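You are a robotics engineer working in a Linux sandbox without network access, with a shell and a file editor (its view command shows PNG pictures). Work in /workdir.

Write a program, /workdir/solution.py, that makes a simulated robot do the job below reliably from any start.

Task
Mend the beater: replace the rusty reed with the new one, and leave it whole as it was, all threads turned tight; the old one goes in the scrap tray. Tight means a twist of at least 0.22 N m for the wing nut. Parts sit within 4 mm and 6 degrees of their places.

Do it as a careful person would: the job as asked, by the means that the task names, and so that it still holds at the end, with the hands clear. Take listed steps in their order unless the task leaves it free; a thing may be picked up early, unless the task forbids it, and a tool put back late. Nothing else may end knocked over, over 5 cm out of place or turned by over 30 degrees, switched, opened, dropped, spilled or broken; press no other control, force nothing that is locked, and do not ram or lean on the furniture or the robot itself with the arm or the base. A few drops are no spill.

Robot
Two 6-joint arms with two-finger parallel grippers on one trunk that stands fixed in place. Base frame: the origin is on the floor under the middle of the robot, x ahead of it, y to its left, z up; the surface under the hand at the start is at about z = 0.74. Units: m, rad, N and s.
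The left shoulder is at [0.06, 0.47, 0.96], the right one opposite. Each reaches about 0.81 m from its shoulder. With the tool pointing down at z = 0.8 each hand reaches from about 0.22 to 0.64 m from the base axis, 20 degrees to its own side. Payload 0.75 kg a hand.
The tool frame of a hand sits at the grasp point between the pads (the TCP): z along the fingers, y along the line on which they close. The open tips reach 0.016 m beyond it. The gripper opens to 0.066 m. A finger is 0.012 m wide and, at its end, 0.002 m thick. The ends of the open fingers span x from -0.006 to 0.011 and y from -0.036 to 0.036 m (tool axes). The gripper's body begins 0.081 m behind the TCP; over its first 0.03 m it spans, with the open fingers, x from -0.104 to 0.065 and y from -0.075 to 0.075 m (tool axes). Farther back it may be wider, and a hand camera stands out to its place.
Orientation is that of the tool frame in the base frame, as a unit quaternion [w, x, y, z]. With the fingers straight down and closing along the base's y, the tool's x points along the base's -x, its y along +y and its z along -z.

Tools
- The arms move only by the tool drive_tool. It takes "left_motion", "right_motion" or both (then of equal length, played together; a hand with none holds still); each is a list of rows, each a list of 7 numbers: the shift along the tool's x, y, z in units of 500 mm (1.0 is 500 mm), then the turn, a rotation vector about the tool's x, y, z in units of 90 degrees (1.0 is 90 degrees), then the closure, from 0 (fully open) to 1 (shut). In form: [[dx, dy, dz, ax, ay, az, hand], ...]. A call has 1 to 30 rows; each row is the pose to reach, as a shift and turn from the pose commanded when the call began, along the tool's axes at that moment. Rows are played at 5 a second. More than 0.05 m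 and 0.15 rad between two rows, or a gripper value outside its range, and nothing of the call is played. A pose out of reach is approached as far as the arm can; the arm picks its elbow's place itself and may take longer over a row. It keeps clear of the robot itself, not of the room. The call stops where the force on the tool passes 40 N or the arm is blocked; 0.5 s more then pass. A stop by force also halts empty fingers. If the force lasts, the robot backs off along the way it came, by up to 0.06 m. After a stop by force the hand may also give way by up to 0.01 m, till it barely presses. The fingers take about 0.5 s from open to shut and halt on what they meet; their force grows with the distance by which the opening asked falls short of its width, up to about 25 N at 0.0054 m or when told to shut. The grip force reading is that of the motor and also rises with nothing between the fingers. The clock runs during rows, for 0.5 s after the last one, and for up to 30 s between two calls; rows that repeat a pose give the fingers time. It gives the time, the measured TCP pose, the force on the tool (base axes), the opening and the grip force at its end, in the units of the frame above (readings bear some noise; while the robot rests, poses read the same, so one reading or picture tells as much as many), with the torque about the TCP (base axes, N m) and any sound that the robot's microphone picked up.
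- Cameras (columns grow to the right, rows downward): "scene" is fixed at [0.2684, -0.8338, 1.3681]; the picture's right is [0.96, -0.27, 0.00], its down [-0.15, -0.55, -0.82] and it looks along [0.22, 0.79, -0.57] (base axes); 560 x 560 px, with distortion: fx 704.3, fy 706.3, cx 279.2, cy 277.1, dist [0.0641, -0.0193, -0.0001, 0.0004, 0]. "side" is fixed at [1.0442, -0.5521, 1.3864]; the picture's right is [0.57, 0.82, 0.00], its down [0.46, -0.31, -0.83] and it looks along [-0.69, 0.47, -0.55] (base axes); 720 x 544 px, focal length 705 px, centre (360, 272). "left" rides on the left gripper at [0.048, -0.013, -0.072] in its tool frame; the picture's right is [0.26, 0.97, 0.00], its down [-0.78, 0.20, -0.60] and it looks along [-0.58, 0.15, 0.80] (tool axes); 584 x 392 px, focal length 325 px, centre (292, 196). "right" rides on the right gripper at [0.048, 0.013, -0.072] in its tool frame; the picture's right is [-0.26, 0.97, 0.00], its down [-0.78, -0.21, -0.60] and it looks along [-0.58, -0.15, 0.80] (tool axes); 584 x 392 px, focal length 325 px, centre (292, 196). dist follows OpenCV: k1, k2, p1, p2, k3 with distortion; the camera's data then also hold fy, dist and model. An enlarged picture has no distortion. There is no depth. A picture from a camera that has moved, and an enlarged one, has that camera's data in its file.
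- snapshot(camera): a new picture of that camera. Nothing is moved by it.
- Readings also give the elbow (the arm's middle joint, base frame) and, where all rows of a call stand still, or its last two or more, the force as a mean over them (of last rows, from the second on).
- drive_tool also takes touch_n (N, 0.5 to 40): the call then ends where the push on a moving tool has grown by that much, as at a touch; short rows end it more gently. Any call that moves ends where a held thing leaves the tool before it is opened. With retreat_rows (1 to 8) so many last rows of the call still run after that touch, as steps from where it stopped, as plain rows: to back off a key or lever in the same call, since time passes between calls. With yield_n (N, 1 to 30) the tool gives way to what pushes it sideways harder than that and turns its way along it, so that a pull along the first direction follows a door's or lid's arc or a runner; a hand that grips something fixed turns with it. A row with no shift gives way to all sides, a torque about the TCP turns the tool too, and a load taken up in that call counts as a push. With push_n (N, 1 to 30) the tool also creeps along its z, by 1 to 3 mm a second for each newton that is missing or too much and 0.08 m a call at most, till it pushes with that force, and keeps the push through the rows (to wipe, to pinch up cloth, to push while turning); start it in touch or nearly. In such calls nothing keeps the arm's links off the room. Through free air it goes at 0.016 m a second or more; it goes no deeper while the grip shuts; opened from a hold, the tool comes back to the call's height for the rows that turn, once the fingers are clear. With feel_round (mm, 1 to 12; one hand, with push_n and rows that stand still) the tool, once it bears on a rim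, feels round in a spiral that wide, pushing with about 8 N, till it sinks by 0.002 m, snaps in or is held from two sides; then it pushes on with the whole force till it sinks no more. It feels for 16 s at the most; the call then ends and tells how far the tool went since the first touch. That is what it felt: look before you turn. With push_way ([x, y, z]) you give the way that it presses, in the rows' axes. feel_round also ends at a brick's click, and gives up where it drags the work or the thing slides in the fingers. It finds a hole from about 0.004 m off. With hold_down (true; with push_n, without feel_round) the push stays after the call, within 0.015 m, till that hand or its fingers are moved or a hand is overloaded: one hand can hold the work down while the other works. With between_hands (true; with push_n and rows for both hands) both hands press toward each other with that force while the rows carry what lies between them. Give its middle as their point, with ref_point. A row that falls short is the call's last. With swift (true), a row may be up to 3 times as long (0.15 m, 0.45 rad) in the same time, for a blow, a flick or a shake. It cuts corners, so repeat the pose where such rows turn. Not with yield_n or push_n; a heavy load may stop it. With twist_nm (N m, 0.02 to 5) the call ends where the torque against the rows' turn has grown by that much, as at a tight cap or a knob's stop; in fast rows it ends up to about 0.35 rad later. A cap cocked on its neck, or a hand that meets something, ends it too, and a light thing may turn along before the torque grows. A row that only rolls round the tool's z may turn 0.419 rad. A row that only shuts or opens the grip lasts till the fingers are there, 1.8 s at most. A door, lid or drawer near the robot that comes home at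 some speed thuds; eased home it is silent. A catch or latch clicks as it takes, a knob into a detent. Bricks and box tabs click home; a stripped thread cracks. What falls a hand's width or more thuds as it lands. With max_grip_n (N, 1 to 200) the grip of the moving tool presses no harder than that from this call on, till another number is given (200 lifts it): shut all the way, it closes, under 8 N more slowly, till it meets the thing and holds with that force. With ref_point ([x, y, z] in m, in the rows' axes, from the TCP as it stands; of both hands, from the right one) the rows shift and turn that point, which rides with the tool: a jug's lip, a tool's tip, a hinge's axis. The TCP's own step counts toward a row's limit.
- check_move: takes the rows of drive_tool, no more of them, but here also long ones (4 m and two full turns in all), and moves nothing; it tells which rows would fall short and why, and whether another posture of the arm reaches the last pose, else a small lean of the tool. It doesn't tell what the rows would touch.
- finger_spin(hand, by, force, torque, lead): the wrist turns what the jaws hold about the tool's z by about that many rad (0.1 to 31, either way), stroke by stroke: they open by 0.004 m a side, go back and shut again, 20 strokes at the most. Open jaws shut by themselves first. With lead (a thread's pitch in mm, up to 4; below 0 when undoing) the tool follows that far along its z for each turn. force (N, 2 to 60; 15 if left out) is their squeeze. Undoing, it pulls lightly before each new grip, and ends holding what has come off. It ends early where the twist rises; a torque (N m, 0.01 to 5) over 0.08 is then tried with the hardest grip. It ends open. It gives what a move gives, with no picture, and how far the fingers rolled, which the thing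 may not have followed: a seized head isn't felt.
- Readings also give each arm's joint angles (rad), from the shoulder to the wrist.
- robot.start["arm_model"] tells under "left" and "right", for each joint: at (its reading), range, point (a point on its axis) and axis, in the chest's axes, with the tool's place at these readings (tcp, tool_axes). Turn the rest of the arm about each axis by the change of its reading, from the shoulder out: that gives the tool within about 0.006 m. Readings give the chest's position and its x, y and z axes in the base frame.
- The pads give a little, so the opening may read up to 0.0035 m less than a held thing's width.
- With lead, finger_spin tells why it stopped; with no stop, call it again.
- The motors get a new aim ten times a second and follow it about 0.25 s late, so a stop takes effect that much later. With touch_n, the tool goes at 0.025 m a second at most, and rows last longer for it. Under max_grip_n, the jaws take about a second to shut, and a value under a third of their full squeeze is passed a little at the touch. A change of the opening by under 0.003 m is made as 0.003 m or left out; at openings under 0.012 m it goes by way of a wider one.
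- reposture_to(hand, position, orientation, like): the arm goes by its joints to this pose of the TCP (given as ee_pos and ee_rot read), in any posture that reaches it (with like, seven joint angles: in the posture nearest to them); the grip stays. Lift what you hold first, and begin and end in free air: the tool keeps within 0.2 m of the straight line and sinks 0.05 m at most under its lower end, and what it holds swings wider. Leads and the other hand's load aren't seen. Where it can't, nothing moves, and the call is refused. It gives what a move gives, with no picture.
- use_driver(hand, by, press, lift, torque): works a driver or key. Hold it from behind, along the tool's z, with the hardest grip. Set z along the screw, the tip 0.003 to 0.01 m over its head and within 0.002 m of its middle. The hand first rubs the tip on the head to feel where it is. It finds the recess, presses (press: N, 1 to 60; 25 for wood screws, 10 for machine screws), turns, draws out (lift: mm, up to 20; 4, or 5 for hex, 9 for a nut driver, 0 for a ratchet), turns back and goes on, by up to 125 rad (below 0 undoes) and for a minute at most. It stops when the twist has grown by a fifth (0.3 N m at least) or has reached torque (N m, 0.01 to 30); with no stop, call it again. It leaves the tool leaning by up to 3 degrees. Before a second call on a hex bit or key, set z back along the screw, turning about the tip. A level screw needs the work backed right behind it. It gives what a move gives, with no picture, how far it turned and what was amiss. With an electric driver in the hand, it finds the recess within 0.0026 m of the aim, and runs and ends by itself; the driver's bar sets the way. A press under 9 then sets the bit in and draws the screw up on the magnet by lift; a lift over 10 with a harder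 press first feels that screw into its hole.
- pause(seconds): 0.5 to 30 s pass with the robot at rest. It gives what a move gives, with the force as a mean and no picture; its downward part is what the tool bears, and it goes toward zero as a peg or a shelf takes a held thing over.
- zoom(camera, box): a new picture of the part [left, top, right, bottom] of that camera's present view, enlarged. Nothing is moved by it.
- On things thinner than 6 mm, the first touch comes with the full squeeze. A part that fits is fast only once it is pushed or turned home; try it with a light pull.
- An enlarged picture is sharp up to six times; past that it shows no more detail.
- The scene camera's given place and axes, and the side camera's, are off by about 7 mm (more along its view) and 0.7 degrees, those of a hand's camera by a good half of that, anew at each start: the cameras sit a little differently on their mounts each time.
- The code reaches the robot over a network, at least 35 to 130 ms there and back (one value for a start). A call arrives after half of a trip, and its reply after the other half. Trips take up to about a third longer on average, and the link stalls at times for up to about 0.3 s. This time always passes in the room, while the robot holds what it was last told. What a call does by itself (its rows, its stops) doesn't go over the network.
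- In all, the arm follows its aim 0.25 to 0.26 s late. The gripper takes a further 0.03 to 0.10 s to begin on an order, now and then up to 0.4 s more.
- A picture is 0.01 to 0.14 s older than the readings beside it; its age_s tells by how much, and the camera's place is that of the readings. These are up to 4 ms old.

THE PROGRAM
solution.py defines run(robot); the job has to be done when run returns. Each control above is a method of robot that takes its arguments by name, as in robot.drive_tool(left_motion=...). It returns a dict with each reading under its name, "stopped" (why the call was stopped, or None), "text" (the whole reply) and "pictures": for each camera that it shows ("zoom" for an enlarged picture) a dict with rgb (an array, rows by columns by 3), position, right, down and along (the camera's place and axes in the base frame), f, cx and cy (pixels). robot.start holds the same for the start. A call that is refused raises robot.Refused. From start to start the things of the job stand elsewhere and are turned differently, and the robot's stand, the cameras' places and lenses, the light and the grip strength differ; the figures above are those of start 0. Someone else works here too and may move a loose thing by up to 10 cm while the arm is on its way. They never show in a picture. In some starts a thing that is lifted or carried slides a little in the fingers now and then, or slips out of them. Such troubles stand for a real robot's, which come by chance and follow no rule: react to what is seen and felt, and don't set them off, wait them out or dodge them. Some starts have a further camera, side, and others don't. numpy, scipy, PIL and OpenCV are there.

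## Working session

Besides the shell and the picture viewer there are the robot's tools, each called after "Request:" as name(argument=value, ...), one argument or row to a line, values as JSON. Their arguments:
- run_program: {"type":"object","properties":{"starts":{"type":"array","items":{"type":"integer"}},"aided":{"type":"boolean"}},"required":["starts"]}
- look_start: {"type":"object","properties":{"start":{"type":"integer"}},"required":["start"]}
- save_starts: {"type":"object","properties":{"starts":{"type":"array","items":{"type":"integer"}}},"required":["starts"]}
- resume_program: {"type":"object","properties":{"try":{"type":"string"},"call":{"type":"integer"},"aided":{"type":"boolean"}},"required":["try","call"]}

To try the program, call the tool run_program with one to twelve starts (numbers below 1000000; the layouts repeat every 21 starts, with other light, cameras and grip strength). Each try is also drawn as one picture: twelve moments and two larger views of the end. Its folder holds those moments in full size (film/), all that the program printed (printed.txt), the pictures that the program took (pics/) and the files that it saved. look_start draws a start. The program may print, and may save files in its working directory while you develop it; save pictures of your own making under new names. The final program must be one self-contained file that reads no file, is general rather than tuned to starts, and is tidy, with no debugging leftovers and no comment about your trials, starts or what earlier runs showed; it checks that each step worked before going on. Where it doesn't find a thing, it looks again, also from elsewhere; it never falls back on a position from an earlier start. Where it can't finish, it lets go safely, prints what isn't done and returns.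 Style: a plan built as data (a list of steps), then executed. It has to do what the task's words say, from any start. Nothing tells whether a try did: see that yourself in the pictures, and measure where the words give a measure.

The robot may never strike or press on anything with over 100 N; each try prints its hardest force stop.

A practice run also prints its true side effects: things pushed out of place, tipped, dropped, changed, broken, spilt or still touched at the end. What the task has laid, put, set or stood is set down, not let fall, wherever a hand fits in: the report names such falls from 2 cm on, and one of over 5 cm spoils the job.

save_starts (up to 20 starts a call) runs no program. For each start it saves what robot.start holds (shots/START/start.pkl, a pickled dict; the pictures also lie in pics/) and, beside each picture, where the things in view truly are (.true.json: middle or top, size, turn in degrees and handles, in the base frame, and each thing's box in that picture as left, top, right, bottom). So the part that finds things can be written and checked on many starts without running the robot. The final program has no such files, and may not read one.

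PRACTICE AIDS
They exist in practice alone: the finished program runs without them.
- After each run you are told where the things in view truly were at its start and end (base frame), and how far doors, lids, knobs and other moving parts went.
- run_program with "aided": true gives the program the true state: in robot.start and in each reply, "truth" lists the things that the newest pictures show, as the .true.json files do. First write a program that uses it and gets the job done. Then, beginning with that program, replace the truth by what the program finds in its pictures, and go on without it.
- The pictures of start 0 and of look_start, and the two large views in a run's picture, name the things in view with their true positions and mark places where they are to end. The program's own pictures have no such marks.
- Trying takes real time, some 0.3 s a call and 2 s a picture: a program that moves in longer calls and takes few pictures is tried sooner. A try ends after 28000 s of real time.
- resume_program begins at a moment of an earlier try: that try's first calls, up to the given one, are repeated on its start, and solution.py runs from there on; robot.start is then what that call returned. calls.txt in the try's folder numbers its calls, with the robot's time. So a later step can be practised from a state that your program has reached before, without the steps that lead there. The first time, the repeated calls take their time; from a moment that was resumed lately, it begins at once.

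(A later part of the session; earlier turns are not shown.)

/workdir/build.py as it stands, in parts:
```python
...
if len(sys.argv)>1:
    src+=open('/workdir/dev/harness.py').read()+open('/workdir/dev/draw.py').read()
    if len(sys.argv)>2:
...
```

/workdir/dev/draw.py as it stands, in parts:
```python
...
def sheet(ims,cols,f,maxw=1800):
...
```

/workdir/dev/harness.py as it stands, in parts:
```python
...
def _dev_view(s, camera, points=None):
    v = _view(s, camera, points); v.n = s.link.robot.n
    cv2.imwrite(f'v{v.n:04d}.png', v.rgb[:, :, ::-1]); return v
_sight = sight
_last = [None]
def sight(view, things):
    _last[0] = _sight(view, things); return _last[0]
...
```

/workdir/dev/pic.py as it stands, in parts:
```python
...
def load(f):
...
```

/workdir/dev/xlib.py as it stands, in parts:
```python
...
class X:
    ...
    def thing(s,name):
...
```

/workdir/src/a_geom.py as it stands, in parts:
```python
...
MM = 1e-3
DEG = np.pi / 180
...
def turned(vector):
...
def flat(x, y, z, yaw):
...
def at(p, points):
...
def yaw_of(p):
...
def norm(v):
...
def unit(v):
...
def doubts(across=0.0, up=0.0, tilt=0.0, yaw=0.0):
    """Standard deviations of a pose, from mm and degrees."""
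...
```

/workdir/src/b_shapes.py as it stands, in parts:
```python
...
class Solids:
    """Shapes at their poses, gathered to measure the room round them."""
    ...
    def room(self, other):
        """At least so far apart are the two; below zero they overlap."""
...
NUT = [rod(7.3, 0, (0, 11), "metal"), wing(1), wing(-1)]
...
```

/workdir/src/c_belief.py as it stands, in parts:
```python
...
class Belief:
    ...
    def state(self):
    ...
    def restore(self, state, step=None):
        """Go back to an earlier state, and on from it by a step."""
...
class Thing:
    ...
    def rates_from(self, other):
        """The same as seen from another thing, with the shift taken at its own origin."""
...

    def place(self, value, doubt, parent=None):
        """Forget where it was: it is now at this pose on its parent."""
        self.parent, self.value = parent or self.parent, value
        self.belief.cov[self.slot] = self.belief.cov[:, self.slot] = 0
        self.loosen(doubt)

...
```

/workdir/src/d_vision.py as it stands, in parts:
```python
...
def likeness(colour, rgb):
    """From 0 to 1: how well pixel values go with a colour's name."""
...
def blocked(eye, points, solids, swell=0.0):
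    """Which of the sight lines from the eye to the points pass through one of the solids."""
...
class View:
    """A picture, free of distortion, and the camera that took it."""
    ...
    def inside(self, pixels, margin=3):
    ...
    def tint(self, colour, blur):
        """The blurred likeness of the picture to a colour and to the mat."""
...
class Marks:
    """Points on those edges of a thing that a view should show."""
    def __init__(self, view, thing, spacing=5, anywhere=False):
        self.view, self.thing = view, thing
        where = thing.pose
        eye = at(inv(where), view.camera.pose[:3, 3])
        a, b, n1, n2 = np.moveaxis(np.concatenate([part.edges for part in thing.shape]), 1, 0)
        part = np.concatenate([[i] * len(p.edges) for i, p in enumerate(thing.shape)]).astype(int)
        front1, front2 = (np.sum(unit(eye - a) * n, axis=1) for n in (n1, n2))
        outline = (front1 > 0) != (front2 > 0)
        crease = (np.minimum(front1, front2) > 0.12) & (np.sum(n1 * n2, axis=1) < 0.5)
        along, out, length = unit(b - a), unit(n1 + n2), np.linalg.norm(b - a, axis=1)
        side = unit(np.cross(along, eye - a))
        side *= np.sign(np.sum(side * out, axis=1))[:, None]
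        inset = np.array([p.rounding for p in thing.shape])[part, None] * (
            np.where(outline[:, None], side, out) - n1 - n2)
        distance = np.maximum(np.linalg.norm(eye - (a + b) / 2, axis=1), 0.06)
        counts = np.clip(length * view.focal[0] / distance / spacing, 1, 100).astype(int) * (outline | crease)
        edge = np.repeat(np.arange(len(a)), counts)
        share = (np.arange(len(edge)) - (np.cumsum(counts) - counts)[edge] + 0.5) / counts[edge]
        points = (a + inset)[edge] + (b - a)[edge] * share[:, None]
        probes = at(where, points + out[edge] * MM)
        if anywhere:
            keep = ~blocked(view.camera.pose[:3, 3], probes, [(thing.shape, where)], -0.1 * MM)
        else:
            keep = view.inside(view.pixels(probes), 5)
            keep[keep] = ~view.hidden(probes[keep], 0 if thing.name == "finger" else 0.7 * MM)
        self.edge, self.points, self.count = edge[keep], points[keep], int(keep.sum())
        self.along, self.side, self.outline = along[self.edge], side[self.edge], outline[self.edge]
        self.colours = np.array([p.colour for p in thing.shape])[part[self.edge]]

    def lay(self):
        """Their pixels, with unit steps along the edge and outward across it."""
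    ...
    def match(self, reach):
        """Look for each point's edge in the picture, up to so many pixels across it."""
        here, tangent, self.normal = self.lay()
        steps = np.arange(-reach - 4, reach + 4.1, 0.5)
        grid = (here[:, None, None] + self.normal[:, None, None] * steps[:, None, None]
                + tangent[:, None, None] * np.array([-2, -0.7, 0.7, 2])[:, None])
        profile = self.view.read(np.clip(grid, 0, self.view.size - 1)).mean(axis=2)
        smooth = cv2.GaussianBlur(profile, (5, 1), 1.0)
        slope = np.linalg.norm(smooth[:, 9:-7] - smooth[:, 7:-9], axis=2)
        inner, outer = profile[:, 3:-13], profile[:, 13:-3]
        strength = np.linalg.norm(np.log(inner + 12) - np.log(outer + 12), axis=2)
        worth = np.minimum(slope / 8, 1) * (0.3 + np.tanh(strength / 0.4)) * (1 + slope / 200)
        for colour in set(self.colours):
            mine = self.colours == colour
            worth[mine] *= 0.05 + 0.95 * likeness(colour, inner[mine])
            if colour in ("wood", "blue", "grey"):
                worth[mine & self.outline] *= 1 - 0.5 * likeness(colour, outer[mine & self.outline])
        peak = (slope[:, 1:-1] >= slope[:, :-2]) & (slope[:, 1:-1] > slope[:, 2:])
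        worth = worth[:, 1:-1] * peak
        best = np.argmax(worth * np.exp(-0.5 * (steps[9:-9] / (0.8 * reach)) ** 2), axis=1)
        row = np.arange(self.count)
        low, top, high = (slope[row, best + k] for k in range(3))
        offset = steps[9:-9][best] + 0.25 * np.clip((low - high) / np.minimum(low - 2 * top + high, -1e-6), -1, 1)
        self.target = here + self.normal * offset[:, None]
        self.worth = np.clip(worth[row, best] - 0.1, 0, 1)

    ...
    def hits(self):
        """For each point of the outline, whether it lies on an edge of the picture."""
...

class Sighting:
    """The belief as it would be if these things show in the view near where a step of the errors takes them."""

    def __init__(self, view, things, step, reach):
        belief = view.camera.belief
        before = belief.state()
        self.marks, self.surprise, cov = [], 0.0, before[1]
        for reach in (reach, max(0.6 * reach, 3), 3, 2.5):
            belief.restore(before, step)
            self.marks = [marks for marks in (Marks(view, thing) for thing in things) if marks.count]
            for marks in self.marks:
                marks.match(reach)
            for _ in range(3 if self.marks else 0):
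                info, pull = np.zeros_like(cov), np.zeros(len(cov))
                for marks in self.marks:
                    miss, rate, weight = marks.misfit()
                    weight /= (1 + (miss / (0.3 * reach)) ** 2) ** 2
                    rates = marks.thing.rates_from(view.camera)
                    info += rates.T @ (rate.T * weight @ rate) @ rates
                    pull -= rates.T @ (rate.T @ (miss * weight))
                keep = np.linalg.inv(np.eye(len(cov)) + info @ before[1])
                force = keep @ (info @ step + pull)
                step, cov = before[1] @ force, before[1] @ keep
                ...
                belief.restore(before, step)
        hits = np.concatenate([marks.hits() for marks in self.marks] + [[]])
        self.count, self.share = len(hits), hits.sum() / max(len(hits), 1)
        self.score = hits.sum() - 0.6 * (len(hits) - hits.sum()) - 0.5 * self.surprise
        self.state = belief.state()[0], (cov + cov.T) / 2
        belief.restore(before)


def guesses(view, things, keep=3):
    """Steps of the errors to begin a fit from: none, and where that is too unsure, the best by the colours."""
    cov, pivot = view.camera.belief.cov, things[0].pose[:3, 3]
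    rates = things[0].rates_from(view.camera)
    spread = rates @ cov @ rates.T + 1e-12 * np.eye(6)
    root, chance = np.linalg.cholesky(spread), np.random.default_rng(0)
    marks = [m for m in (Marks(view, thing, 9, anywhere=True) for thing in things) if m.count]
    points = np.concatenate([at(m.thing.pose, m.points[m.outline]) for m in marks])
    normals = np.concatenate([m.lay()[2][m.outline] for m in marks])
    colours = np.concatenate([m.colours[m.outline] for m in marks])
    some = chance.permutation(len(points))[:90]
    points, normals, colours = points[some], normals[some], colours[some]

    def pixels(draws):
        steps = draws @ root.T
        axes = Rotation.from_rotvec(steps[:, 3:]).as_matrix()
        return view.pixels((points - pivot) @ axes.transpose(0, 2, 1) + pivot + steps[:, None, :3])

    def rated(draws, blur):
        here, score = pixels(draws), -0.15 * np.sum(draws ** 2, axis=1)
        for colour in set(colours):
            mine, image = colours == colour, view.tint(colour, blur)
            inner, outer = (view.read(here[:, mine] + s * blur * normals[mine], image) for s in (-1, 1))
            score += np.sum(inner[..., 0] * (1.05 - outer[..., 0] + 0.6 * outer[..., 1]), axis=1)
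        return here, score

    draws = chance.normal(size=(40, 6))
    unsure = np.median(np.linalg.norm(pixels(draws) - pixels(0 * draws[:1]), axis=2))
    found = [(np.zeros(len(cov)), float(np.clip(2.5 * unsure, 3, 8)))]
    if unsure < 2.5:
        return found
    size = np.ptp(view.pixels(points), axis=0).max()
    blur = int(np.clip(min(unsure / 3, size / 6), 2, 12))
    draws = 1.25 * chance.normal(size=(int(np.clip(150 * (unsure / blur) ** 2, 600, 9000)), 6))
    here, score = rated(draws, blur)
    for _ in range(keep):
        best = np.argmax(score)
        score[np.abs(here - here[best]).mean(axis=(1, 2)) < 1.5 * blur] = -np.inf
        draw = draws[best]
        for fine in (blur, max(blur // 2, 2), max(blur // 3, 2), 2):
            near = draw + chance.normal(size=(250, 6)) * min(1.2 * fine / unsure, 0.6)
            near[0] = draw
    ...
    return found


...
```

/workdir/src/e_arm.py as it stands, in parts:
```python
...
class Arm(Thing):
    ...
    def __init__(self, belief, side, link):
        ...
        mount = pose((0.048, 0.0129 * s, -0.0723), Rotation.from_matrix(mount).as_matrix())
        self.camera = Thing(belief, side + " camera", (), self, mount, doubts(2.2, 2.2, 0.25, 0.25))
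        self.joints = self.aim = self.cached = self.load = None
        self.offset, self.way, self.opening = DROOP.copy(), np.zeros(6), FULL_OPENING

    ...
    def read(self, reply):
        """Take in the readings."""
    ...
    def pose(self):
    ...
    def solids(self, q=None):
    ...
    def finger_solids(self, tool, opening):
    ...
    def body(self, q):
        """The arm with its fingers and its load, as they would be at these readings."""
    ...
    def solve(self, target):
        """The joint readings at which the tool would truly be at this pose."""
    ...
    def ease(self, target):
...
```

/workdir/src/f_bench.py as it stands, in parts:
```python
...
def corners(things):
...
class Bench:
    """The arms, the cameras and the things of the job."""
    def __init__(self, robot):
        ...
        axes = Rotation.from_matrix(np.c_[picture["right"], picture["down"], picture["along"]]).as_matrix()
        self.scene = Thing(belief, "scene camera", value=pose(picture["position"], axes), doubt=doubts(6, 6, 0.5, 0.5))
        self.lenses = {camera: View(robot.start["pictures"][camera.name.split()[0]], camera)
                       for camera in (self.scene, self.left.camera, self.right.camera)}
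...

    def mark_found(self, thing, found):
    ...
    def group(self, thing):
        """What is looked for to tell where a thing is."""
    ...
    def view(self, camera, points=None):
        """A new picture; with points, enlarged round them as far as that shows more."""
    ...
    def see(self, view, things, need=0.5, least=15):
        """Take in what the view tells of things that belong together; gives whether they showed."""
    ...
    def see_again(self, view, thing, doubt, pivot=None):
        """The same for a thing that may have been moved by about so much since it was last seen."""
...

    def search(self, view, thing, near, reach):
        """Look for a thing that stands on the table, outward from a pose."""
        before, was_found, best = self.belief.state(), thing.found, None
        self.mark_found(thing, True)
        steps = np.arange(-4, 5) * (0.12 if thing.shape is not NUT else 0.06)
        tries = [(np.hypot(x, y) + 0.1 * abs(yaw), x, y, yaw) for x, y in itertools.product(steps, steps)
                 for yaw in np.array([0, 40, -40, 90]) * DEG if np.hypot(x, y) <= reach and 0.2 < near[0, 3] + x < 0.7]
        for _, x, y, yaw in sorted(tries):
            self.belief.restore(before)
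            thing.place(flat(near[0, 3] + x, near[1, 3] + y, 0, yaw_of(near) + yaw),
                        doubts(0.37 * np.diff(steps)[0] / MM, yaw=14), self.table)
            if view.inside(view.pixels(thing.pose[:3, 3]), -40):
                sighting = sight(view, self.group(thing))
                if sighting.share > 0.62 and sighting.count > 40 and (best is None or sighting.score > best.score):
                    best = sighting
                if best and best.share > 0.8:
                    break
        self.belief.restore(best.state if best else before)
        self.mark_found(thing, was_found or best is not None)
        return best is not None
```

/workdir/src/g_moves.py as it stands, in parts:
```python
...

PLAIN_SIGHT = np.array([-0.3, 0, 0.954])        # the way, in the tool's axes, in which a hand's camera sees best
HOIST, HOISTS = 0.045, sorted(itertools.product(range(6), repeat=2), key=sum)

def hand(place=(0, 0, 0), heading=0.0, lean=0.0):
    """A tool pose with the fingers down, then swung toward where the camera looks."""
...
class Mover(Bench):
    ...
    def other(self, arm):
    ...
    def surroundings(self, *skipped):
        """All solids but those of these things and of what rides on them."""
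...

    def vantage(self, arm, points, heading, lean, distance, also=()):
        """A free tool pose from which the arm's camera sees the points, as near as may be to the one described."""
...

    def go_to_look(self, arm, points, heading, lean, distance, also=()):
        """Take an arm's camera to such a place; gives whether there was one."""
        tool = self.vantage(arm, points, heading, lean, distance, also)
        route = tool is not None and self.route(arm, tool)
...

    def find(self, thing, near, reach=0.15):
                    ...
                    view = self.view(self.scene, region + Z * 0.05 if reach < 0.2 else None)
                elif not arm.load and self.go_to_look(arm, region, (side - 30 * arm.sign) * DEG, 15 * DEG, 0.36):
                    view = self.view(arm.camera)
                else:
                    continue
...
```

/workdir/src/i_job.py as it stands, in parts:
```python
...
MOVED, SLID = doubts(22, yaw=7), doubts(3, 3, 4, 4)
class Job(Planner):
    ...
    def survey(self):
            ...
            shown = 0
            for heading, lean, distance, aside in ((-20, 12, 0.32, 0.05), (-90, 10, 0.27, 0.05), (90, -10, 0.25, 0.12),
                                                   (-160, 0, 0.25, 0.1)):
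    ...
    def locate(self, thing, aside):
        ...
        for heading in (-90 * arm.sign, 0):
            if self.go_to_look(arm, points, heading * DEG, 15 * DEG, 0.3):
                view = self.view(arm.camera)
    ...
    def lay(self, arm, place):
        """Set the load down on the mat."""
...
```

```bash
cd /workdir; python - <<'E'
def sub(f,a,b):
    s=open(f).read(); assert a in s,(f,a); open(f,'w').write(s.replace(a,b,1))
f='src/d_vision.py'
sub(f,'''        along, out, length = unit(b - a), unit(n1 + n2), np.linalg.norm(b - a, axis=1)
''','''        along, out = unit(b - a), unit(n1 + n2)
''')
sub(f,'''        distance = np.maximum(np.linalg.norm(eye - (a + b) / 2, axis=1), 0.06)
        counts = np.clip(length * view.focal[0] / distance / spacing, 1, 100).astype(int) * (outline | crease)
''','''        length = np.linalg.norm(unit(a - eye) - unit(b - eye), axis=1) * view.focal[0] * (outline | crease)
        counts = np.diff(np.cumsum(np.minimum(length / spacing, 100)).astype(int), prepend=0)
''')
sub(f,'''        self.colours = np.array([p.colour for p in thing.shape])[part[self.edge]]
''','''        self.colours = np.array([p.colour for p in thing.shape])[part[self.edge]]
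        self.lengthwise = np.abs(self.along[:, 1]) > 0.9
''')
sub(f,'''            if colour in ("wood", "blue", "grey"):
                worth[mine & self.outline] *= 1 - 0.5 * likeness(colour, outer[mine & self.outline])
''','''            rim = mine & self.outline
            if colour in ("wood", "blue"):
                worth[rim] *= 1 - 0.5 * likeness(colour, outer[rim])
            if colour == "grey":
                worth[rim] *= 0.15 + 0.85 * likeness("mat", outer[rim])
''')
sub(f,'''        hits = np.concatenate([marks.hits() for marks in self.marks] + [[]])
        self.count, self.share = len(hits), hits.sum() / max(len(hits), 1)
        self.score = hits.sum() - 0.6 * (len(hits) - hits.sum()) - 0.5 * self.surprise
''','''        hits = np.concatenate([marks.hits() for marks in self.marks] + [[]])
        say = say_of(self.marks)
        self.count, self.share = len(hits), hits @ say / max(len(hits), 1)
        self.score = self.count * (1.6 * self.share - 0.6) - 0.5 * self.surprise
''')
sub(f,'''class Sighting:''','''def say_of(marks):
    """Weights for the points of outlines: the few on a long thing's ends count for more than those on its sides."""
    lengthwise = np.concatenate([m.lengthwise[m.outline] for m in marks] + [[]]) > 0
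    say = np.where(lengthwise, 1, np.clip(0.7 * lengthwise.sum() / max((~lengthwise).sum(), 1), 1, 4))
    return say * len(say) / max(say.sum(), 1)


class Sighting:''')
s=open(f).read()
a=s.index('def guesses('); b=s.index('def sight(')
s=s[:a]+'''def guesses(view, things, keep=3):
    """Steps of the errors to begin a fit from: none, and where that is too unsure, the best by the colours."""
    cov, pivot = view.camera.belief.cov, things[0].pose[:3, 3]
    found = [(np.zeros(len(cov)), 3.0)]
    marks = [m for m in (Marks(view, thing, 4, anywhere=True) for thing in things) if m.outline.any()]
    if not marks:
        return found
    rates = things[0].rates_from(view.camera)
    spread = rates @ cov @ rates.T + 1e-12 * np.eye(6)
    root, chance = np.linalg.cholesky(spread), np.random.default_rng(0)
    slide = unit(np.linalg.solve(root, np.r_[things[0].pose[:3, 1], 0, 0, 0]))
    points = np.concatenate([at(m.thing.pose, m.points[m.outline]) for m in marks])
    normals = np.concatenate([m.lay()[2][m.outline] for m in marks])
    colours = np.concatenate([m.colours[m.outline] for m in marks])
    odds = say_of(marks) * (0.15 + view.inside(view.pixels(points), -20))
    some = chance.choice(len(points), 100, p=odds / odds.sum())
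    points, normals, colours = points[some], normals[some], colours[some]

    def pixels(draws):
        steps = draws @ root.T
        axes = Rotation.from_rotvec(steps[:, 3:]).as_matrix()
        return view.pixels((points - pivot) @ axes.transpose(0, 2, 1) + pivot + steps[:, None, :3])

    def rated(draws, blur):
        here, score = pixels(draws), -0.15 * np.sum(draws ** 2, axis=1)
        for colour in set(colours):
            mine, image = colours == colour, view.tint(colour, blur)
            inner, outer = (view.read(here[:, mine] + s * blur * normals[mine], image) for s in (-1, 1))
            score += np.sum(inner[..., 0] * (1.05 - outer[..., 0] + 0.6 * outer[..., 1]) - 0.5 * inner[..., 1], axis=1)
        return here, score

    draws = chance.normal(size=(40, 6))
    unsure = np.median(np.linalg.norm(pixels(draws) - pixels(0 * draws[:1]), axis=2))
    found = [(np.zeros(len(cov)), float(np.clip(2.5 * unsure, 3, 8)))]
    if unsure < 2.5:
        return found
    size = np.ptp(view.pixels(points), axis=0).max()
    blur = int(np.clip(min(unsure / 3, size / 6), 2, 12))
    draws = 1.25 * chance.normal(size=(int(np.clip(150 * (unsure / blur) ** 2, 600, 6000)), 6))
    here, score = rated(draws, blur)
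    for _ in range(keep):
        best = np.argmax(score)
        score[np.abs(here - here[best]).mean(axis=(1, 2)) < 1.5 * blur] = -np.inf
        draw = draws[best]
        for fine in np.maximum(blur // np.array([1, 1, 2, 2, 3, 12]), 2):
            for near in (chance.normal(size=(200, 6)) * min(1.2 * fine / unsure, 0.6), np.outer(np.linspace(-4, 4, 81), slide)):
                near = draw + np.r_[near, np.zeros((1, 6))]
                draw = near[np.argmax(rated(near, fine)[1])]
        found.append((cov @ rates.T @ np.linalg.solve(spread, root @ draw), 5.0))
    return found


'''+s[b:]
open(f,'w').write(s)
sub('src/c_belief.py','''    def place(self, value, doubt''','''    def loosen_along_z(self, doubt):
        shift = np.r_[self.value[:3, 2] * doubt, 0, 0, 0]
        self.belief.cov[self.slot, self.slot] += np.outer(shift, shift)

    def place(self, value, doubt''')
sub('src/e_arm.py','''mount, doubts(2.2, 2.2, 0.25, 0.25))
''','''mount, doubts(2.4, 2.4, 0.3, 0.3))
        self.camera.loosen_along_z(4.5 * MM)
''')
f='src/f_bench.py'
sub(f,'''doubt=doubts(6, 6, 0.5, 0.5))
''','''doubt=doubts(5, 5, 0.5, 0.5))
        self.scene.loosen_along_z(9 * MM)
''')
s=open(f).read()
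a=s.index('    def search(')
s=s[:a]+'''    def search(self, view, thing, near, reach):
        """Look for a thing that stands on the table, outward from a pose."""
        before, was_found = self.belief.state(), thing.found
        self.mark_found(thing, True)

        def tried(place, doubt):
            self.belief.restore(before)
            thing.place(flat(*place[:2, 3], 0, yaw_of(place)), doubt, self.table)
            if not view.inside(view.pixels(thing.pose[:3, 3]), -40):
                return None
            sighting = sight(view, self.group(thing))
            self.belief.restore(sighting.state)
            sighting.place = thing.pose
            whole = view.inside(view.pixels(corners([thing]))).mean() > 0.45 and thing.pose[0, 3] > 0.2
            return sighting if whole and sighting.count > 40 and sighting.share > 0.4 else None

        step, best = 0.06 if thing.shape is NUT else 0.12, None
        places = itertools.product(np.arange(-4, 5) * step, np.arange(-4, 5) * step, np.array([0, 40, -40, 90]) * DEG)
        for x, y, yaw in sorted(places, key=lambda p: np.hypot(*p[:2]) + 0.12 * abs(p[2])):
            if np.hypot(x, y) <= reach and 0.2 < near[0, 3] + x < 0.7 and not (best and best.share > 0.8):
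                sighting = tried(pose((x, y, 0)) @ near @ turned(Z * yaw), doubts(0.37 * step / MM, yaw=14))
                again = sighting and tried(sighting.place, doubts(0.12 * step / MM, yaw=4))
                best = max(filter(None, (best, sighting, again)), key=lambda s: s.score, default=None)
        found = best is not None and best.share > 0.62
        self.belief.restore(best.state if found else before)
        self.mark_found(thing, was_found or found)
        return found
'''
open(f,'w').write(s)
f='src/g_moves.py'
s=open(f).read()
a=s.index('    def vantage('); b=s.index('    def go_to_look')
s=s[:a]+'''    def vantage(self, arm, points, heading, slope, distance, also=()):
        """A free tool pose from which the arm's camera sees the points well.

        It looks, as nearly as may be, along that heading, by that slope off the vertical and from that far."""
        around, lens, mount = Solids(self.surroundings(arm) + list(also)), self.lenses[arm.camera], arm.camera.value
        screens, middle = self.other(arm).solids(), (points.min(axis=0) + points.max(axis=0)) / 2
        changes = itertools.product((0, 15, -15, 30, -30, 50, -50, 75, -75, 110, -110, 180), (0, -12, 12, -25, 25),
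                                    (1, 1.2, 0.85, 1.45, 1.8), (0.4, 0.2, 0))
        costs = {change: abs(change[0]) / 60 + abs(change[1]) / 25 + abs(np.log(change[2])) * 2.5 for change in changes}
        best, best_cost = None, np.inf
        for (swerve, tip, scale, above), cost in sorted(costs.items(), key=lambda item: item[1]):
            if cost >= best_cost:
                break
            way = mount[:3, :3] @ unit(Z - above * Y)
            axes = hand((0, 0, 0), heading + swerve * DEG, slope + tip * DEG - np.arccos(way[2]))[:3, :3]
            eye = middle - axes @ way * distance * scale
            tool = pose(eye - axes @ mount[:3, 3], axes)
            if arm.ease(tool) > 0.03:
                shown = lens.inside(lens.pixels(points, tool @ mount), 15)
                shown &= ~blocked(eye, points, screens + arm.finger_solids(tool, arm.width), 0.002)
                cost += 4 * (1 - shown.mean())
                if cost < best_cost and Solids(arm.body(arm.solve(tool))).room(around) > 0.025:
                    best, best_cost = tool, cost
        return best

'''+s[b:]
s=s.replace("def go_to_look(self, arm, points, heading, lean, distance, also=()):","def go_to_look(self, arm, points, heading, slope, distance, also=()):").replace("self.vantage(arm, points, heading, lean, distance, also)","self.vantage(arm, points, heading, slope, distance, also)")
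s=s.replace("PLAIN_SIGHT = np.array([-0.3, 0, 0.954])        # the way, in the tool's axes, in which a hand's camera sees best\n","")
s=s.replace("(side - 30 * arm.sign) * DEG, 15 * DEG, 0.36)","(side - 30 * arm.sign) * DEG, 30 * DEG, 0.36)")
open(f,'w').write(s)
f='src/i_job.py'
s=open(f).read()
a=s.index("            for heading, lean, distance, aside in"); b=s.index("                    view = self.view(arm.camera)\n                    self.see(view, arm.fingers)")
s=s[:a]+'''            for heading, slope, distance in ((-80, 35, 0.36), (-20, 40, 0.36), (-150, 25, 0.32), (90, 12, 0.32)):
                points = corners([self.frame, self.cap])[np.r_[:32, -8:0]]
                if self.go_to_look(arm, points, heading * DEG * arm.sign, slope * DEG, distance):
'''+s[b:]
s=s.replace("heading * DEG, 15 * DEG, 0.3)","heading * DEG, 30 * DEG, 0.32)")
open(f,'w').write(s)
f='dev/harness.py'
sub(f,"cv2.imwrite(f'v{v.n:04d}.png', v.rgb[:, :, ::-1]); return v","cv2.imwrite(f'v{v.n:04d}.png', v.rgb[:, :, ::-1].astype(np.uint8)); pickle.dump((camera.name, v.focal, v.centre), open(f'v{v.n:04d}.pkl', 'wb')); return v")
E
cat > dev/replay.py <<'E'
exec(open('/workdir/dev/env.py').read())
import os
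class R: pass
def start_of(run):
    n=int(run.split('start')[1]); r=R(); r.start=pickle.load(open(f'/workdir/shots/{n}/start.pkl','rb')); return r
def pictures(run):
    """(call, reply, picture) along a logged run"""
    L=pickle.load(open(run+'/log.pkl','rb')); fs=[f for f in sorted(glob.glob(run+'/pics/*.png')) if '/000_' not in f]; k=0
    for n,name,a,r in L:
        p=None
        if name in('snapshot','zoom') and k<len(fs): p=load(fs[k]); p['camera']=a['camera']; k+=1
        yield n,r,p
E
cat > /tmp/t8.py <<'E'
exec(open('/workdir/dev/replay.py').read())
T=pickle.load(open('dev/layouts.pkl','rb')); ims=[]
for s in (1,6,10,19):
    run=f'runs/008_start{s}'; b=Bench(start_of(run)); t0=time.time()
    tr=np.array([t for t in T[s] if t['name']=='loom beater'][0]['centre'])
    print(s,b.search(b.lenses[b.scene],b.frame,flat(.46,0,.74,0),.4),(b.frame.pose[:3,3]-tr)[:2]*1e3,round(time.time()-t0,1)); k=0
    for n,r,p in pictures(run):
        if 'left_ee_pos' in r:
            for a in b.arms: a.read(r)
        if p is not None and k<8 and p['camera']!='scene':
            a=b.left if p['camera']=='left' else b.right; v=View(p,a.camera); k+=1; t0=time.time()
            f=sight(v,a.fingers); b.see(v,a.fingers); g=sight(v,b.group(b.frame)); ok=b.see_again(v,b.frame,MOVED)
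            print(f'   {n} {a.name} fingers {f.share:.2f}/{f.surprise:.0f} frame {g.count} {g.share:.2f}/{g.surprise:.0f}',ok,(b.frame.pose[:3,3]-tr)[:2]*1e3,round(time.time()-t0,1))
E
python /tmp/t8.py
```

```text
1 True [-4.21 -4.99] 9.3
   6 left fingers 1.00/3 frame 151 0.91/2 True [-5.29 -2.84] 1.3
   8 left fingers 1.00/0 frame 166 0.95/3 True [-3.41 -4.61] 0.9
   10 left fingers 1.00/0 frame 92 0.99/1 True [-3.1  -4.86] 0.8
   12 left fingers 0.99/0 frame 185 0.98/1 True [-2.86 -4.5 ] 0.4
   15 right fingers 1.00/7 frame 174 0.87/14 True [-0.31 -0.73] 1.4
   17 right fingers 0.99/0 frame 143 0.96/7 True [1.67 0.39] 0.9
   19 right fingers 1.00/0 frame 88 0.92/0 True [1.63 0.5 ] 0.4
   22 right fingers 0.98/0 frame 162 0.95/2 True [1.54 0.56] 1.0
6 True [ 1.69 -3.86] 0.5
   6 left fingers 1.00/3 frame 144 0.96/3 True [-1.53 -1.5 ] 1.4
   8 left fingers 1.00/0 frame 153 0.98/2 True [0.78 0.6 ] 0.9
   11 left fingers 0.92/0 frame 97 0.94/1 True [0.67 0.41] 0.9
   14 left fingers 1.00/0 frame 146 0.92/1 True [1.21 0.44] 0.5
   17 right fingers 0.99/1 frame 167 0.88/3 True [-0.18  0.07] 1.4
   19 right fingers 0.98/0 frame 158 0.90/3 True [1.64 0.39] 0.9
   21 right fingers 0.99/0 frame 88 0.93/1 True [1.35 0.54] 0.4
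   24 right fingers 0.99/0 frame 241 0.91/3 True [1.38 1.03] 1.0
10 True [8.24 7.34] 0.4
   6 left fingers 1.00/1 frame 125 0.60/13 True [ 13.63 -15.81] 1.2
   8 left fingers 1.00/0 frame 179 0.61/3 True [ 11.41 -12.37] 0.6
   10 left fingers 1.00/0 frame 88 0.65/7 True [ 8.54 -4.51] 0.8
   13 left fingers 0.99/0 frame 195 0.67/44 True [-1.28 -9.15] 0.9
   17 right fingers 0.98/1 frame 153 0.92/29 True [ 1.58 -2.65] 1.3
   19 right fingers 0.99/0 frame 138 0.97/1 True [ 2.56 -1.65] 0.9
   22 right fingers 0.94/0 frame 120 0.90/9 True [ 3.7  -1.65] 0.9
   25 right fingers 1.00/0 frame 164 0.89/0 True [ 3.79 -1.58] 0.5
19 True [  8.05 -14.77] 0.5
   6 left fingers 1.00/7 frame 171 0.77/12 True [ 2.57 -0.14] 1.4
   8 left fingers 0.99/0 frame 205 0.88/6 True [ 1.31 -8.93] 0.9
   10 left fingers 0.97/0 frame 121 0.96/1 True [ 1.47 -9.  ] 0.4
   13 left fingers 0.98/0 frame 200 0.92/4 True [ 1.85 -9.09] 0.9
   16 right fingers 1.00/2 frame 141 0.93/7 True [ 5.96 -5.65] 1.4
   18 right fingers 0.97/0 frame 151 0.87/8 True [ 9.73 -3.21] 0.8
   20 right fingers 1.00/0 frame 89 0.91/1 True [ 9.77 -3.18] 0.8
   23 right fingers 0.97/0 frame 155 0.92/1 True [ 9.57 -3.22] 0.9
```

```bash
cd /workdir; cat > /tmp/t9.py <<'E'
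exec(open('/workdir/dev/replay.py').read())
ims=[]
for s,calls in ((10,(6,8)),(19,(6,))):
    run=f'runs/008_start{s}'; b=Bench(start_of(run)); b.search(b.lenses[b.scene],b.frame,flat(.46,0,.74,0),.4)
    for n,r,p in pictures(run):
        if 'left_ee_pos' in r:
            for a in b.arms: a.read(r)
        if n in calls:
            a=b.left; v=View(p,a.camera); b.see(v,a.fingers); st=b.belief.state(); G=b.group(b.frame)
            ms=[Marks(v,t) for t in G]; [m.match(3) for m in ms]; ims.append(draw(v,ms,1))
            res=[Sighting(v,G,step,reach) for step,reach in guesses(v,G,6)]; print([(g.count,round(g.share,2),round(g.surprise)) for g in res])
            g=max(res,key=lambda g:g.score); b.belief.restore(g.state); ims.append(draw(v,g.marks,1)); print(a.value[:6]*1e3); b.belief.restore(st)
            ims.append(np.repeat(v.tint('wood',3)[...,:1]*255,3,2).astype(np.uint8))
sheet(ims,3,'/tmp/m.png',1800)
E
python /tmp/t9.py
```

```text
[(143, np.float64(0.19), 3), (125, np.float64(0.6), 13), (125, np.float64(0.53), 8), (128, np.float64(0.43), 12), (125, np.float64(0.81), 11), (130, np.float64(0.75), 9), (126, np.float64(0.48), 10)]
[12.83  8.95 10.13 36.09 16.96 67.65]
[(178, np.float64(0.29), 1), (177, np.float64(0.67), 5), (186, np.float64(0.61), 11), (189, np.float64(0.55), 6), (187, np.float64(0.56), 3), (190, np.float64(0.58), 15), (188, np.float64(0.52), 4)]
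[ 2.7  18.06  4.58 19.49 -3.62 65.91]
[(137, np.float64(0.38), 0), (172, np.float64(0.65), 12), (171, np.float64(0.77), 12), (172, np.float64(0.58), 13), (172, np.float64(0.62), 12), (174, np.float64(0.85), 13), (176, np.float64(0.92), 16)]
[  2.01  -4.15 -11.93 -73.15 -24.98 -13.53]
```

View /tmp/m.png

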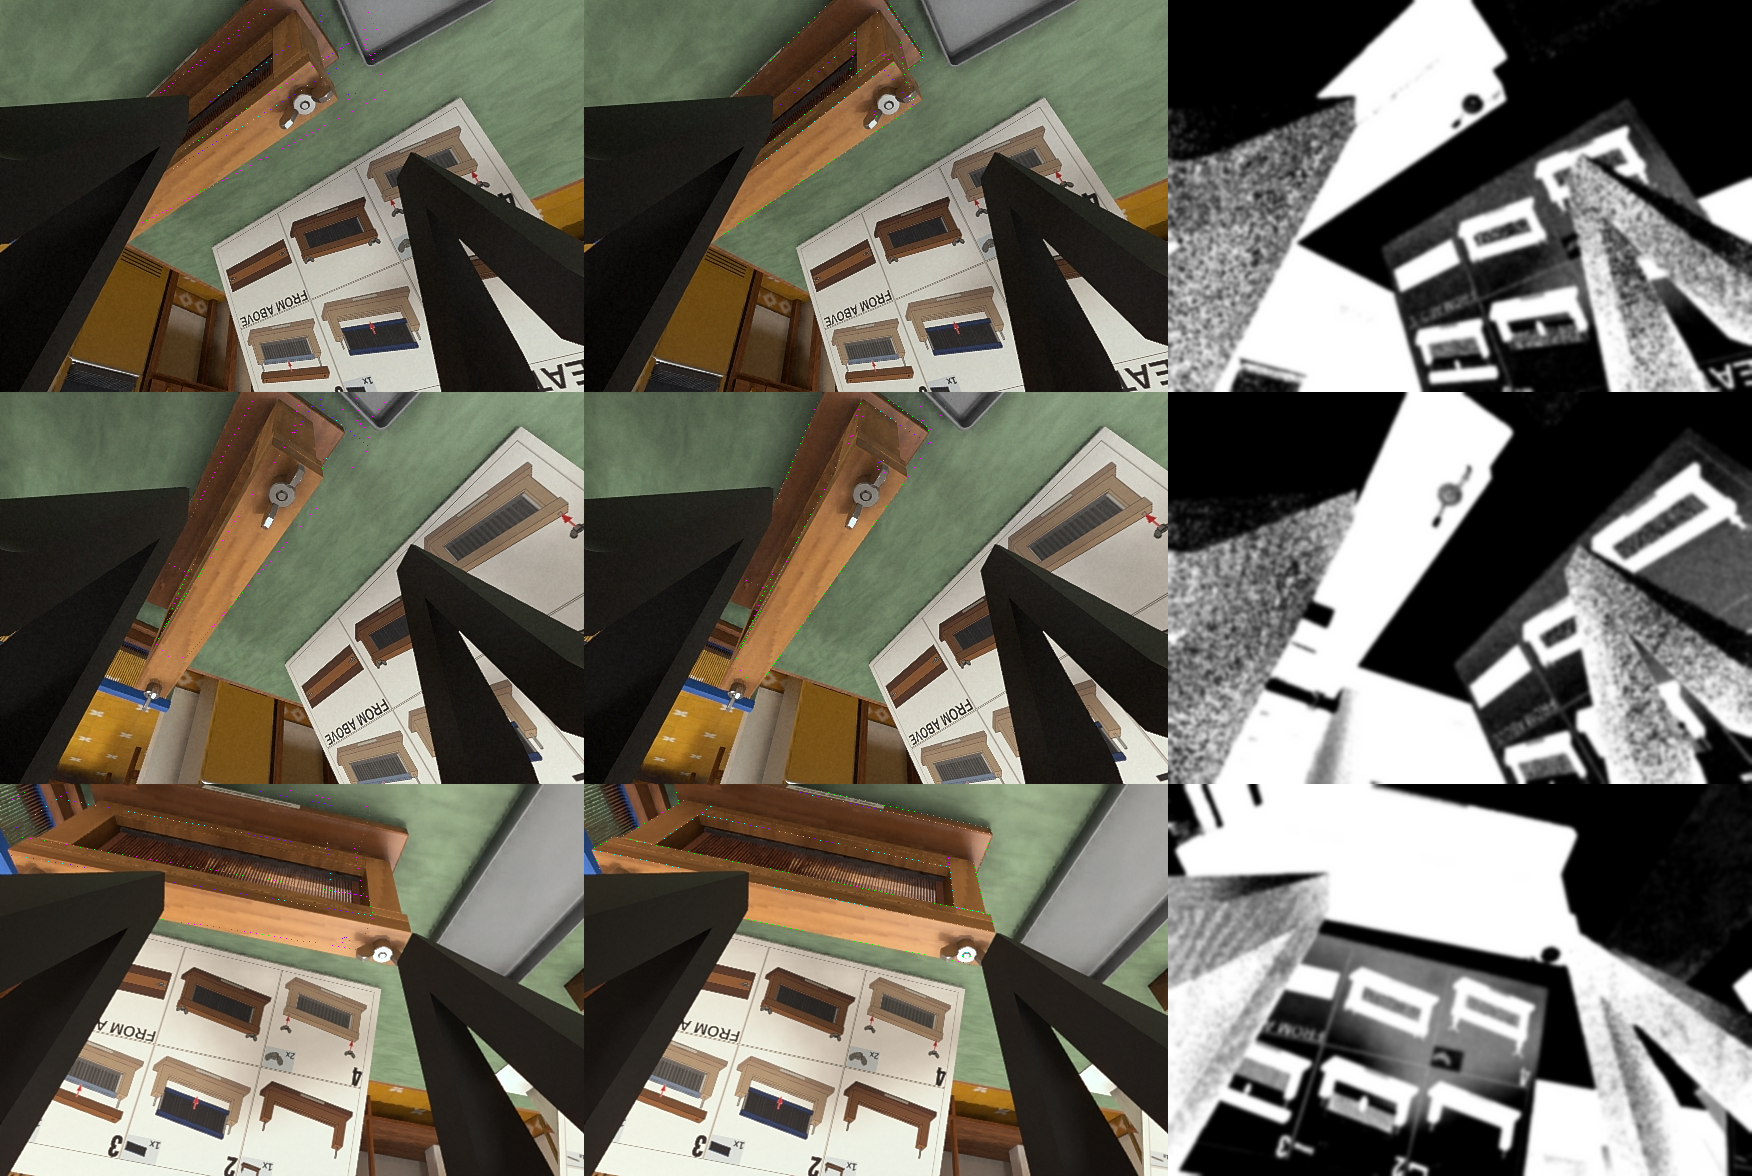

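```bash
cd /workdir && ls && wc -l src/*.py dev/*.py && cat build.py && cat src/a_geom.py src/b_shapes.py
```

```text
build.py
dev
mont.py
old
pics
runs
shots
solution.py
src
start0
summ.py
    89 src/a_geom.py
   101 src/b_shapes.py
    97 src/c_belief.py
   265 src/d_vision.py
   255 src/e_arm.py
   153 src/f_bench.py
   125 src/g_moves.py
   174 src/h_plans.py
   262 src/i_job.py
    10 src/z_run.py
    27 dev/calib1.py
    32 dev/calib2.py
    17 dev/draw.py
    29 dev/e1.py
    48 dev/e2.py
    43 dev/e3.py
    31 dev/e4.py
     7 dev/env.py
    15 dev/go.py
    61 dev/harness.py
    16 dev/mock.py
    14 dev/pic.py
    12 dev/replay.py
    45 dev/shapefit.py
    40 dev/xlib.py
  1968 total
import sys,glob,base64,re,os
src=''.join(open(f).read() for f in sorted(glob.glob('/workdir/src/*.py')))
if len(sys.argv)>1:
    src+=open('/workdir/dev/harness.py').read()+open('/workdir/dev/draw.py').read()
    if len(sys.argv)>2:
        src+='STATE=%r\n'%base64.b64encode(open(sys.argv[2],'rb').read()).decode()
        src+='N0=%s\n'%re.findall(r'_(\d+)\.pkl',sys.argv[2])[0]
    else: src+='STATE=None\nN0=0\n'
    src+='LAST=%s\n'%os.environ.get('LAST','99')
    src+=open('/workdir/dev/'+sys.argv[1]).read()
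open('/workdir/solution.py','w').write(src); compile(src,'s','exec'); print(len(src.splitlines()),'lines')
import functools
import itertools

import cv2
import numpy as np
from scipy.linalg import block_diag
from scipy.spatial import ConvexHull
from scipy.spatial.transform import Rotation

MM = 1e-3
DEG = np.pi / 180
X, Y, Z = np.eye(3)


class Trouble(Exception):
    """A step did not work."""


# ---------------------------------------------------------------- poses

def turn(vector):
    return cv2.Rodrigues(np.array(vector, float))[0]


def turn_of(matrix):
    return Rotation.from_matrix(matrix[:3, :3]).as_rotvec()


def pose(place=(0, 0, 0), axes=None):
    result = np.eye(4)
    result[:3, 3] = place
    if axes is not None:
        result[:3, :3] = axes
    return result


def turned(vector):
    return pose(axes=turn(vector))


def flat(x, y, z, yaw):
    return pose((x, y, z), turn(Z * yaw))


def inv(p):
    return pose(-p[:3, :3].T @ p[:3, 3], p[:3, :3].T)


def at(p, points):
    return np.asarray(points, float) @ p[:3, :3].T + p[:3, 3]


def nudged(p, step):
    """The pose shifted by step[:3] and turned about its own origin by step[3:] (outer axes)."""
    return pose(p[:3, 3] + step[:3], turn(step[3:]) @ p[:3, :3])


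def gap(a, b):
    """The step that takes pose a to pose b."""
    return np.r_[b[:3, 3] - a[:3, 3], turn_of(b[:3, :3] @ a[:3, :3].T)]


def raised(p, height):
    return pose(Z * height) @ p


def yaw_of(p):
    return np.arctan2(p[1, 0], p[0, 0])


def tilt_of(p):
    return np.arccos(np.clip(p[2, 2], -1, 1))


def wrapped(angle, period=2 * np.pi):
    return (angle + period / 2) % period - period / 2


def norm(v):
    return float(np.linalg.norm(v))


def unit(v):
    return v / np.maximum(np.linalg.norm(v, axis=-1, keepdims=True), 1e-12)


def doubts(across=0.0, up=0.0, tilt=0.0, yaw=0.0):
    """Standard deviations of a pose, from mm and degrees."""
    return np.array([across * MM, across * MM, up * MM, tilt * DEG, tilt * DEG, yaw * DEG])


# ---------------------------------------------------------------- shapes

class Part:
    """A convex piece: its planes, dots along its edges and, if it has a colour to be known by, those edges."""

    def __init__(self, corners, colour=None, rounding=0.0):
        self.corners = np.asarray(corners, float) * MM
        self.colour, self.rounding = colour, rounding * MM
        hull = ConvexHull(self.corners)
        self.planes = np.unique(hull.equations.round(6), axis=0)
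        edges = []
        for i, others in enumerate(hull.neighbors):
            for j in others:
                n1, n2 = hull.equations[i, :3], hull.equations[j, :3]
                if i < j and n1 @ n2 < 0.999:
                    a, b = set(hull.simplices[i]) & set(hull.simplices[j])
                    edges.append([self.corners[a], self.corners[b], n1, n2])
        self.edges = np.reshape(edges if colour else [], (-1, 4, 3))
        dots = np.concatenate([np.linspace(a, b, min(int(norm(b - a) / 0.018), 20) + 2) for a, b, _, _ in edges])
        self.dots = dots[np.unique((dots / 0.004).round(), axis=0, return_index=True)[1]]


class Solids:
    """Shapes at their poses, gathered to measure the room round them."""

    def __init__(self, solids):
        parts = [(part, where, back) for shape, where in solids for back in [inv(where)] for part in shape]
        self.planes = np.concatenate([part.planes @ back for part, _, back in parts])
        self.firsts = np.cumsum([0] + [len(part.planes) for part, _, _ in parts[:-1]])
        self.dots = np.concatenate([at(where, part.dots) for part, where, _ in parts])

    def distance(self, points):
        heights = self.planes[:, :3] @ points.T + self.planes[:, 3:]
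        return np.maximum.reduceat(heights, self.firsts).min(initial=0.1)

    def room(self, other):
        """At least so far apart are the two; below zero they overlap."""
        near = np.all((other.dots > self.dots.min(axis=0) - 0.04) & (other.dots < self.dots.max(axis=0) + 0.04), axis=1)
        return min(other.distance(self.dots), self.distance(other.dots[near]))


def box(xs, ys, zs, colour=None, rounding=0.0):
    """A box from its spans in mm; a single number stands for plus and minus that much."""
    spans = [(-s, s) if np.isscalar(s) else s for s in (xs, ys, zs)]
    return Part(list(itertools.product(*spans)), colour, rounding)


def rod(radius, y, zs, colour):
    angles = np.linspace(0, 2 * np.pi, 20, endpoint=False)
    return Part([(radius * np.cos(a), y + radius * np.sin(a), z) for a in angles for z in zs], colour)


def bar(low, high, colour):
    """One of a reed's two long bars, with its chamfers."""
    outline = [(6, low + 2), (6, high - 2), (4, high), (4, low)]
    return Part([(s * x, y, z) for x, z in outline for s in (-1, 1) for y in (-114, 114)], colour)


def reed_shape(colour):
    return [bar(0, 12, colour), bar(78, 90, colour), box(2, 112, (12, 78))]


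def wing(side):
    outline = [(6, 3), (11.7, 3), (20, 11.5), (20, 18.1), (17.3, 20.9), (12.1, 20.9), (6, 11.7)]
    return Part([(x, side * y, z) for y, z in outline for x in (-1.9, 1.9)], "metal", 0.4)


def leaflet(foot, ys):
    return Part([(foot + x, y, z) for x, z in ((0, 0), (195, 275), (350, 275), (350, 0)) for y in ys])


def finger(side):
    """A finger in the tool's frame, with the hand shut."""
    def blade(*sections):
        return [(x, side * y, z) for xs, ys, z in sections for x in xs for y in ys]
    tip, middle = ((-1.4, 8.6), (-0.4, 1.1), 15.4), ((-15.2, 16.4), (3.2, 18.9), -25)
    return [Part(blade(tip, middle), "dark"), Part(blade(middle, ((-24, 26), (3, 27), -42), ((-24, 26), (3, 27), -70)))]


# The things of the job have their origin under their middle, y along their length and z up.
FRAME = [box(45, 150.2, (0, 16.3), "wood", 1.8),
         box(17, 116, (16, 42.5), "wood", 0.6),
         box(17, (116, 142), (16, 111), "wood", 0.8),
         box(17, (-142, -116), (16, 111), "wood", 0.8),
         rod(3, 129, (111, 147), "metal"), rod(3, -129, (111, 147), "metal")]
CAP = [box(17, 146, (0, 24), "wood", 0.5)]
NUT = [rod(7.3, 0, (0, 11), "metal"), wing(1), wing(-1)]
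BLOCK = [box(28, 70, (0, 10), "wood", 1), box(17, 70, (10, 28), "wood", 0.6)]
TRAY = [box(62.5, 135, (0, 25), "grey", 1)]

PALM = [box(25, 76, (-100, -72)), box(45, 38, (-215, -81)), box((-105, 66), 26, (-150, -81)),
        box((30, 68), 34, (-100, -62))]
LINKS = {1: [box((-35, 85), 45, (0, 335))], 2: [box(35, 40, (-30, 325))]}

# Room that the arms leave alone, from the table's top: the table and the robot's own stand, and,
# from where the beater is found, the leaflets that lean back behind it and the other work beyond the tray.
FURNITURE = [box((100, 1200), 1000, (-100, 0)), box((-250, 175), 620, (0, 97)), box((-250, -70), 70, (0, 800))]
NEIGHBOURS = [leaflet(105, (-400, 175)), leaflet(180, (175, 900)),
              box((-100, 300), (437, 900), (0, 140)), box((-260, 300), (415, 900), (0, 25))]
```

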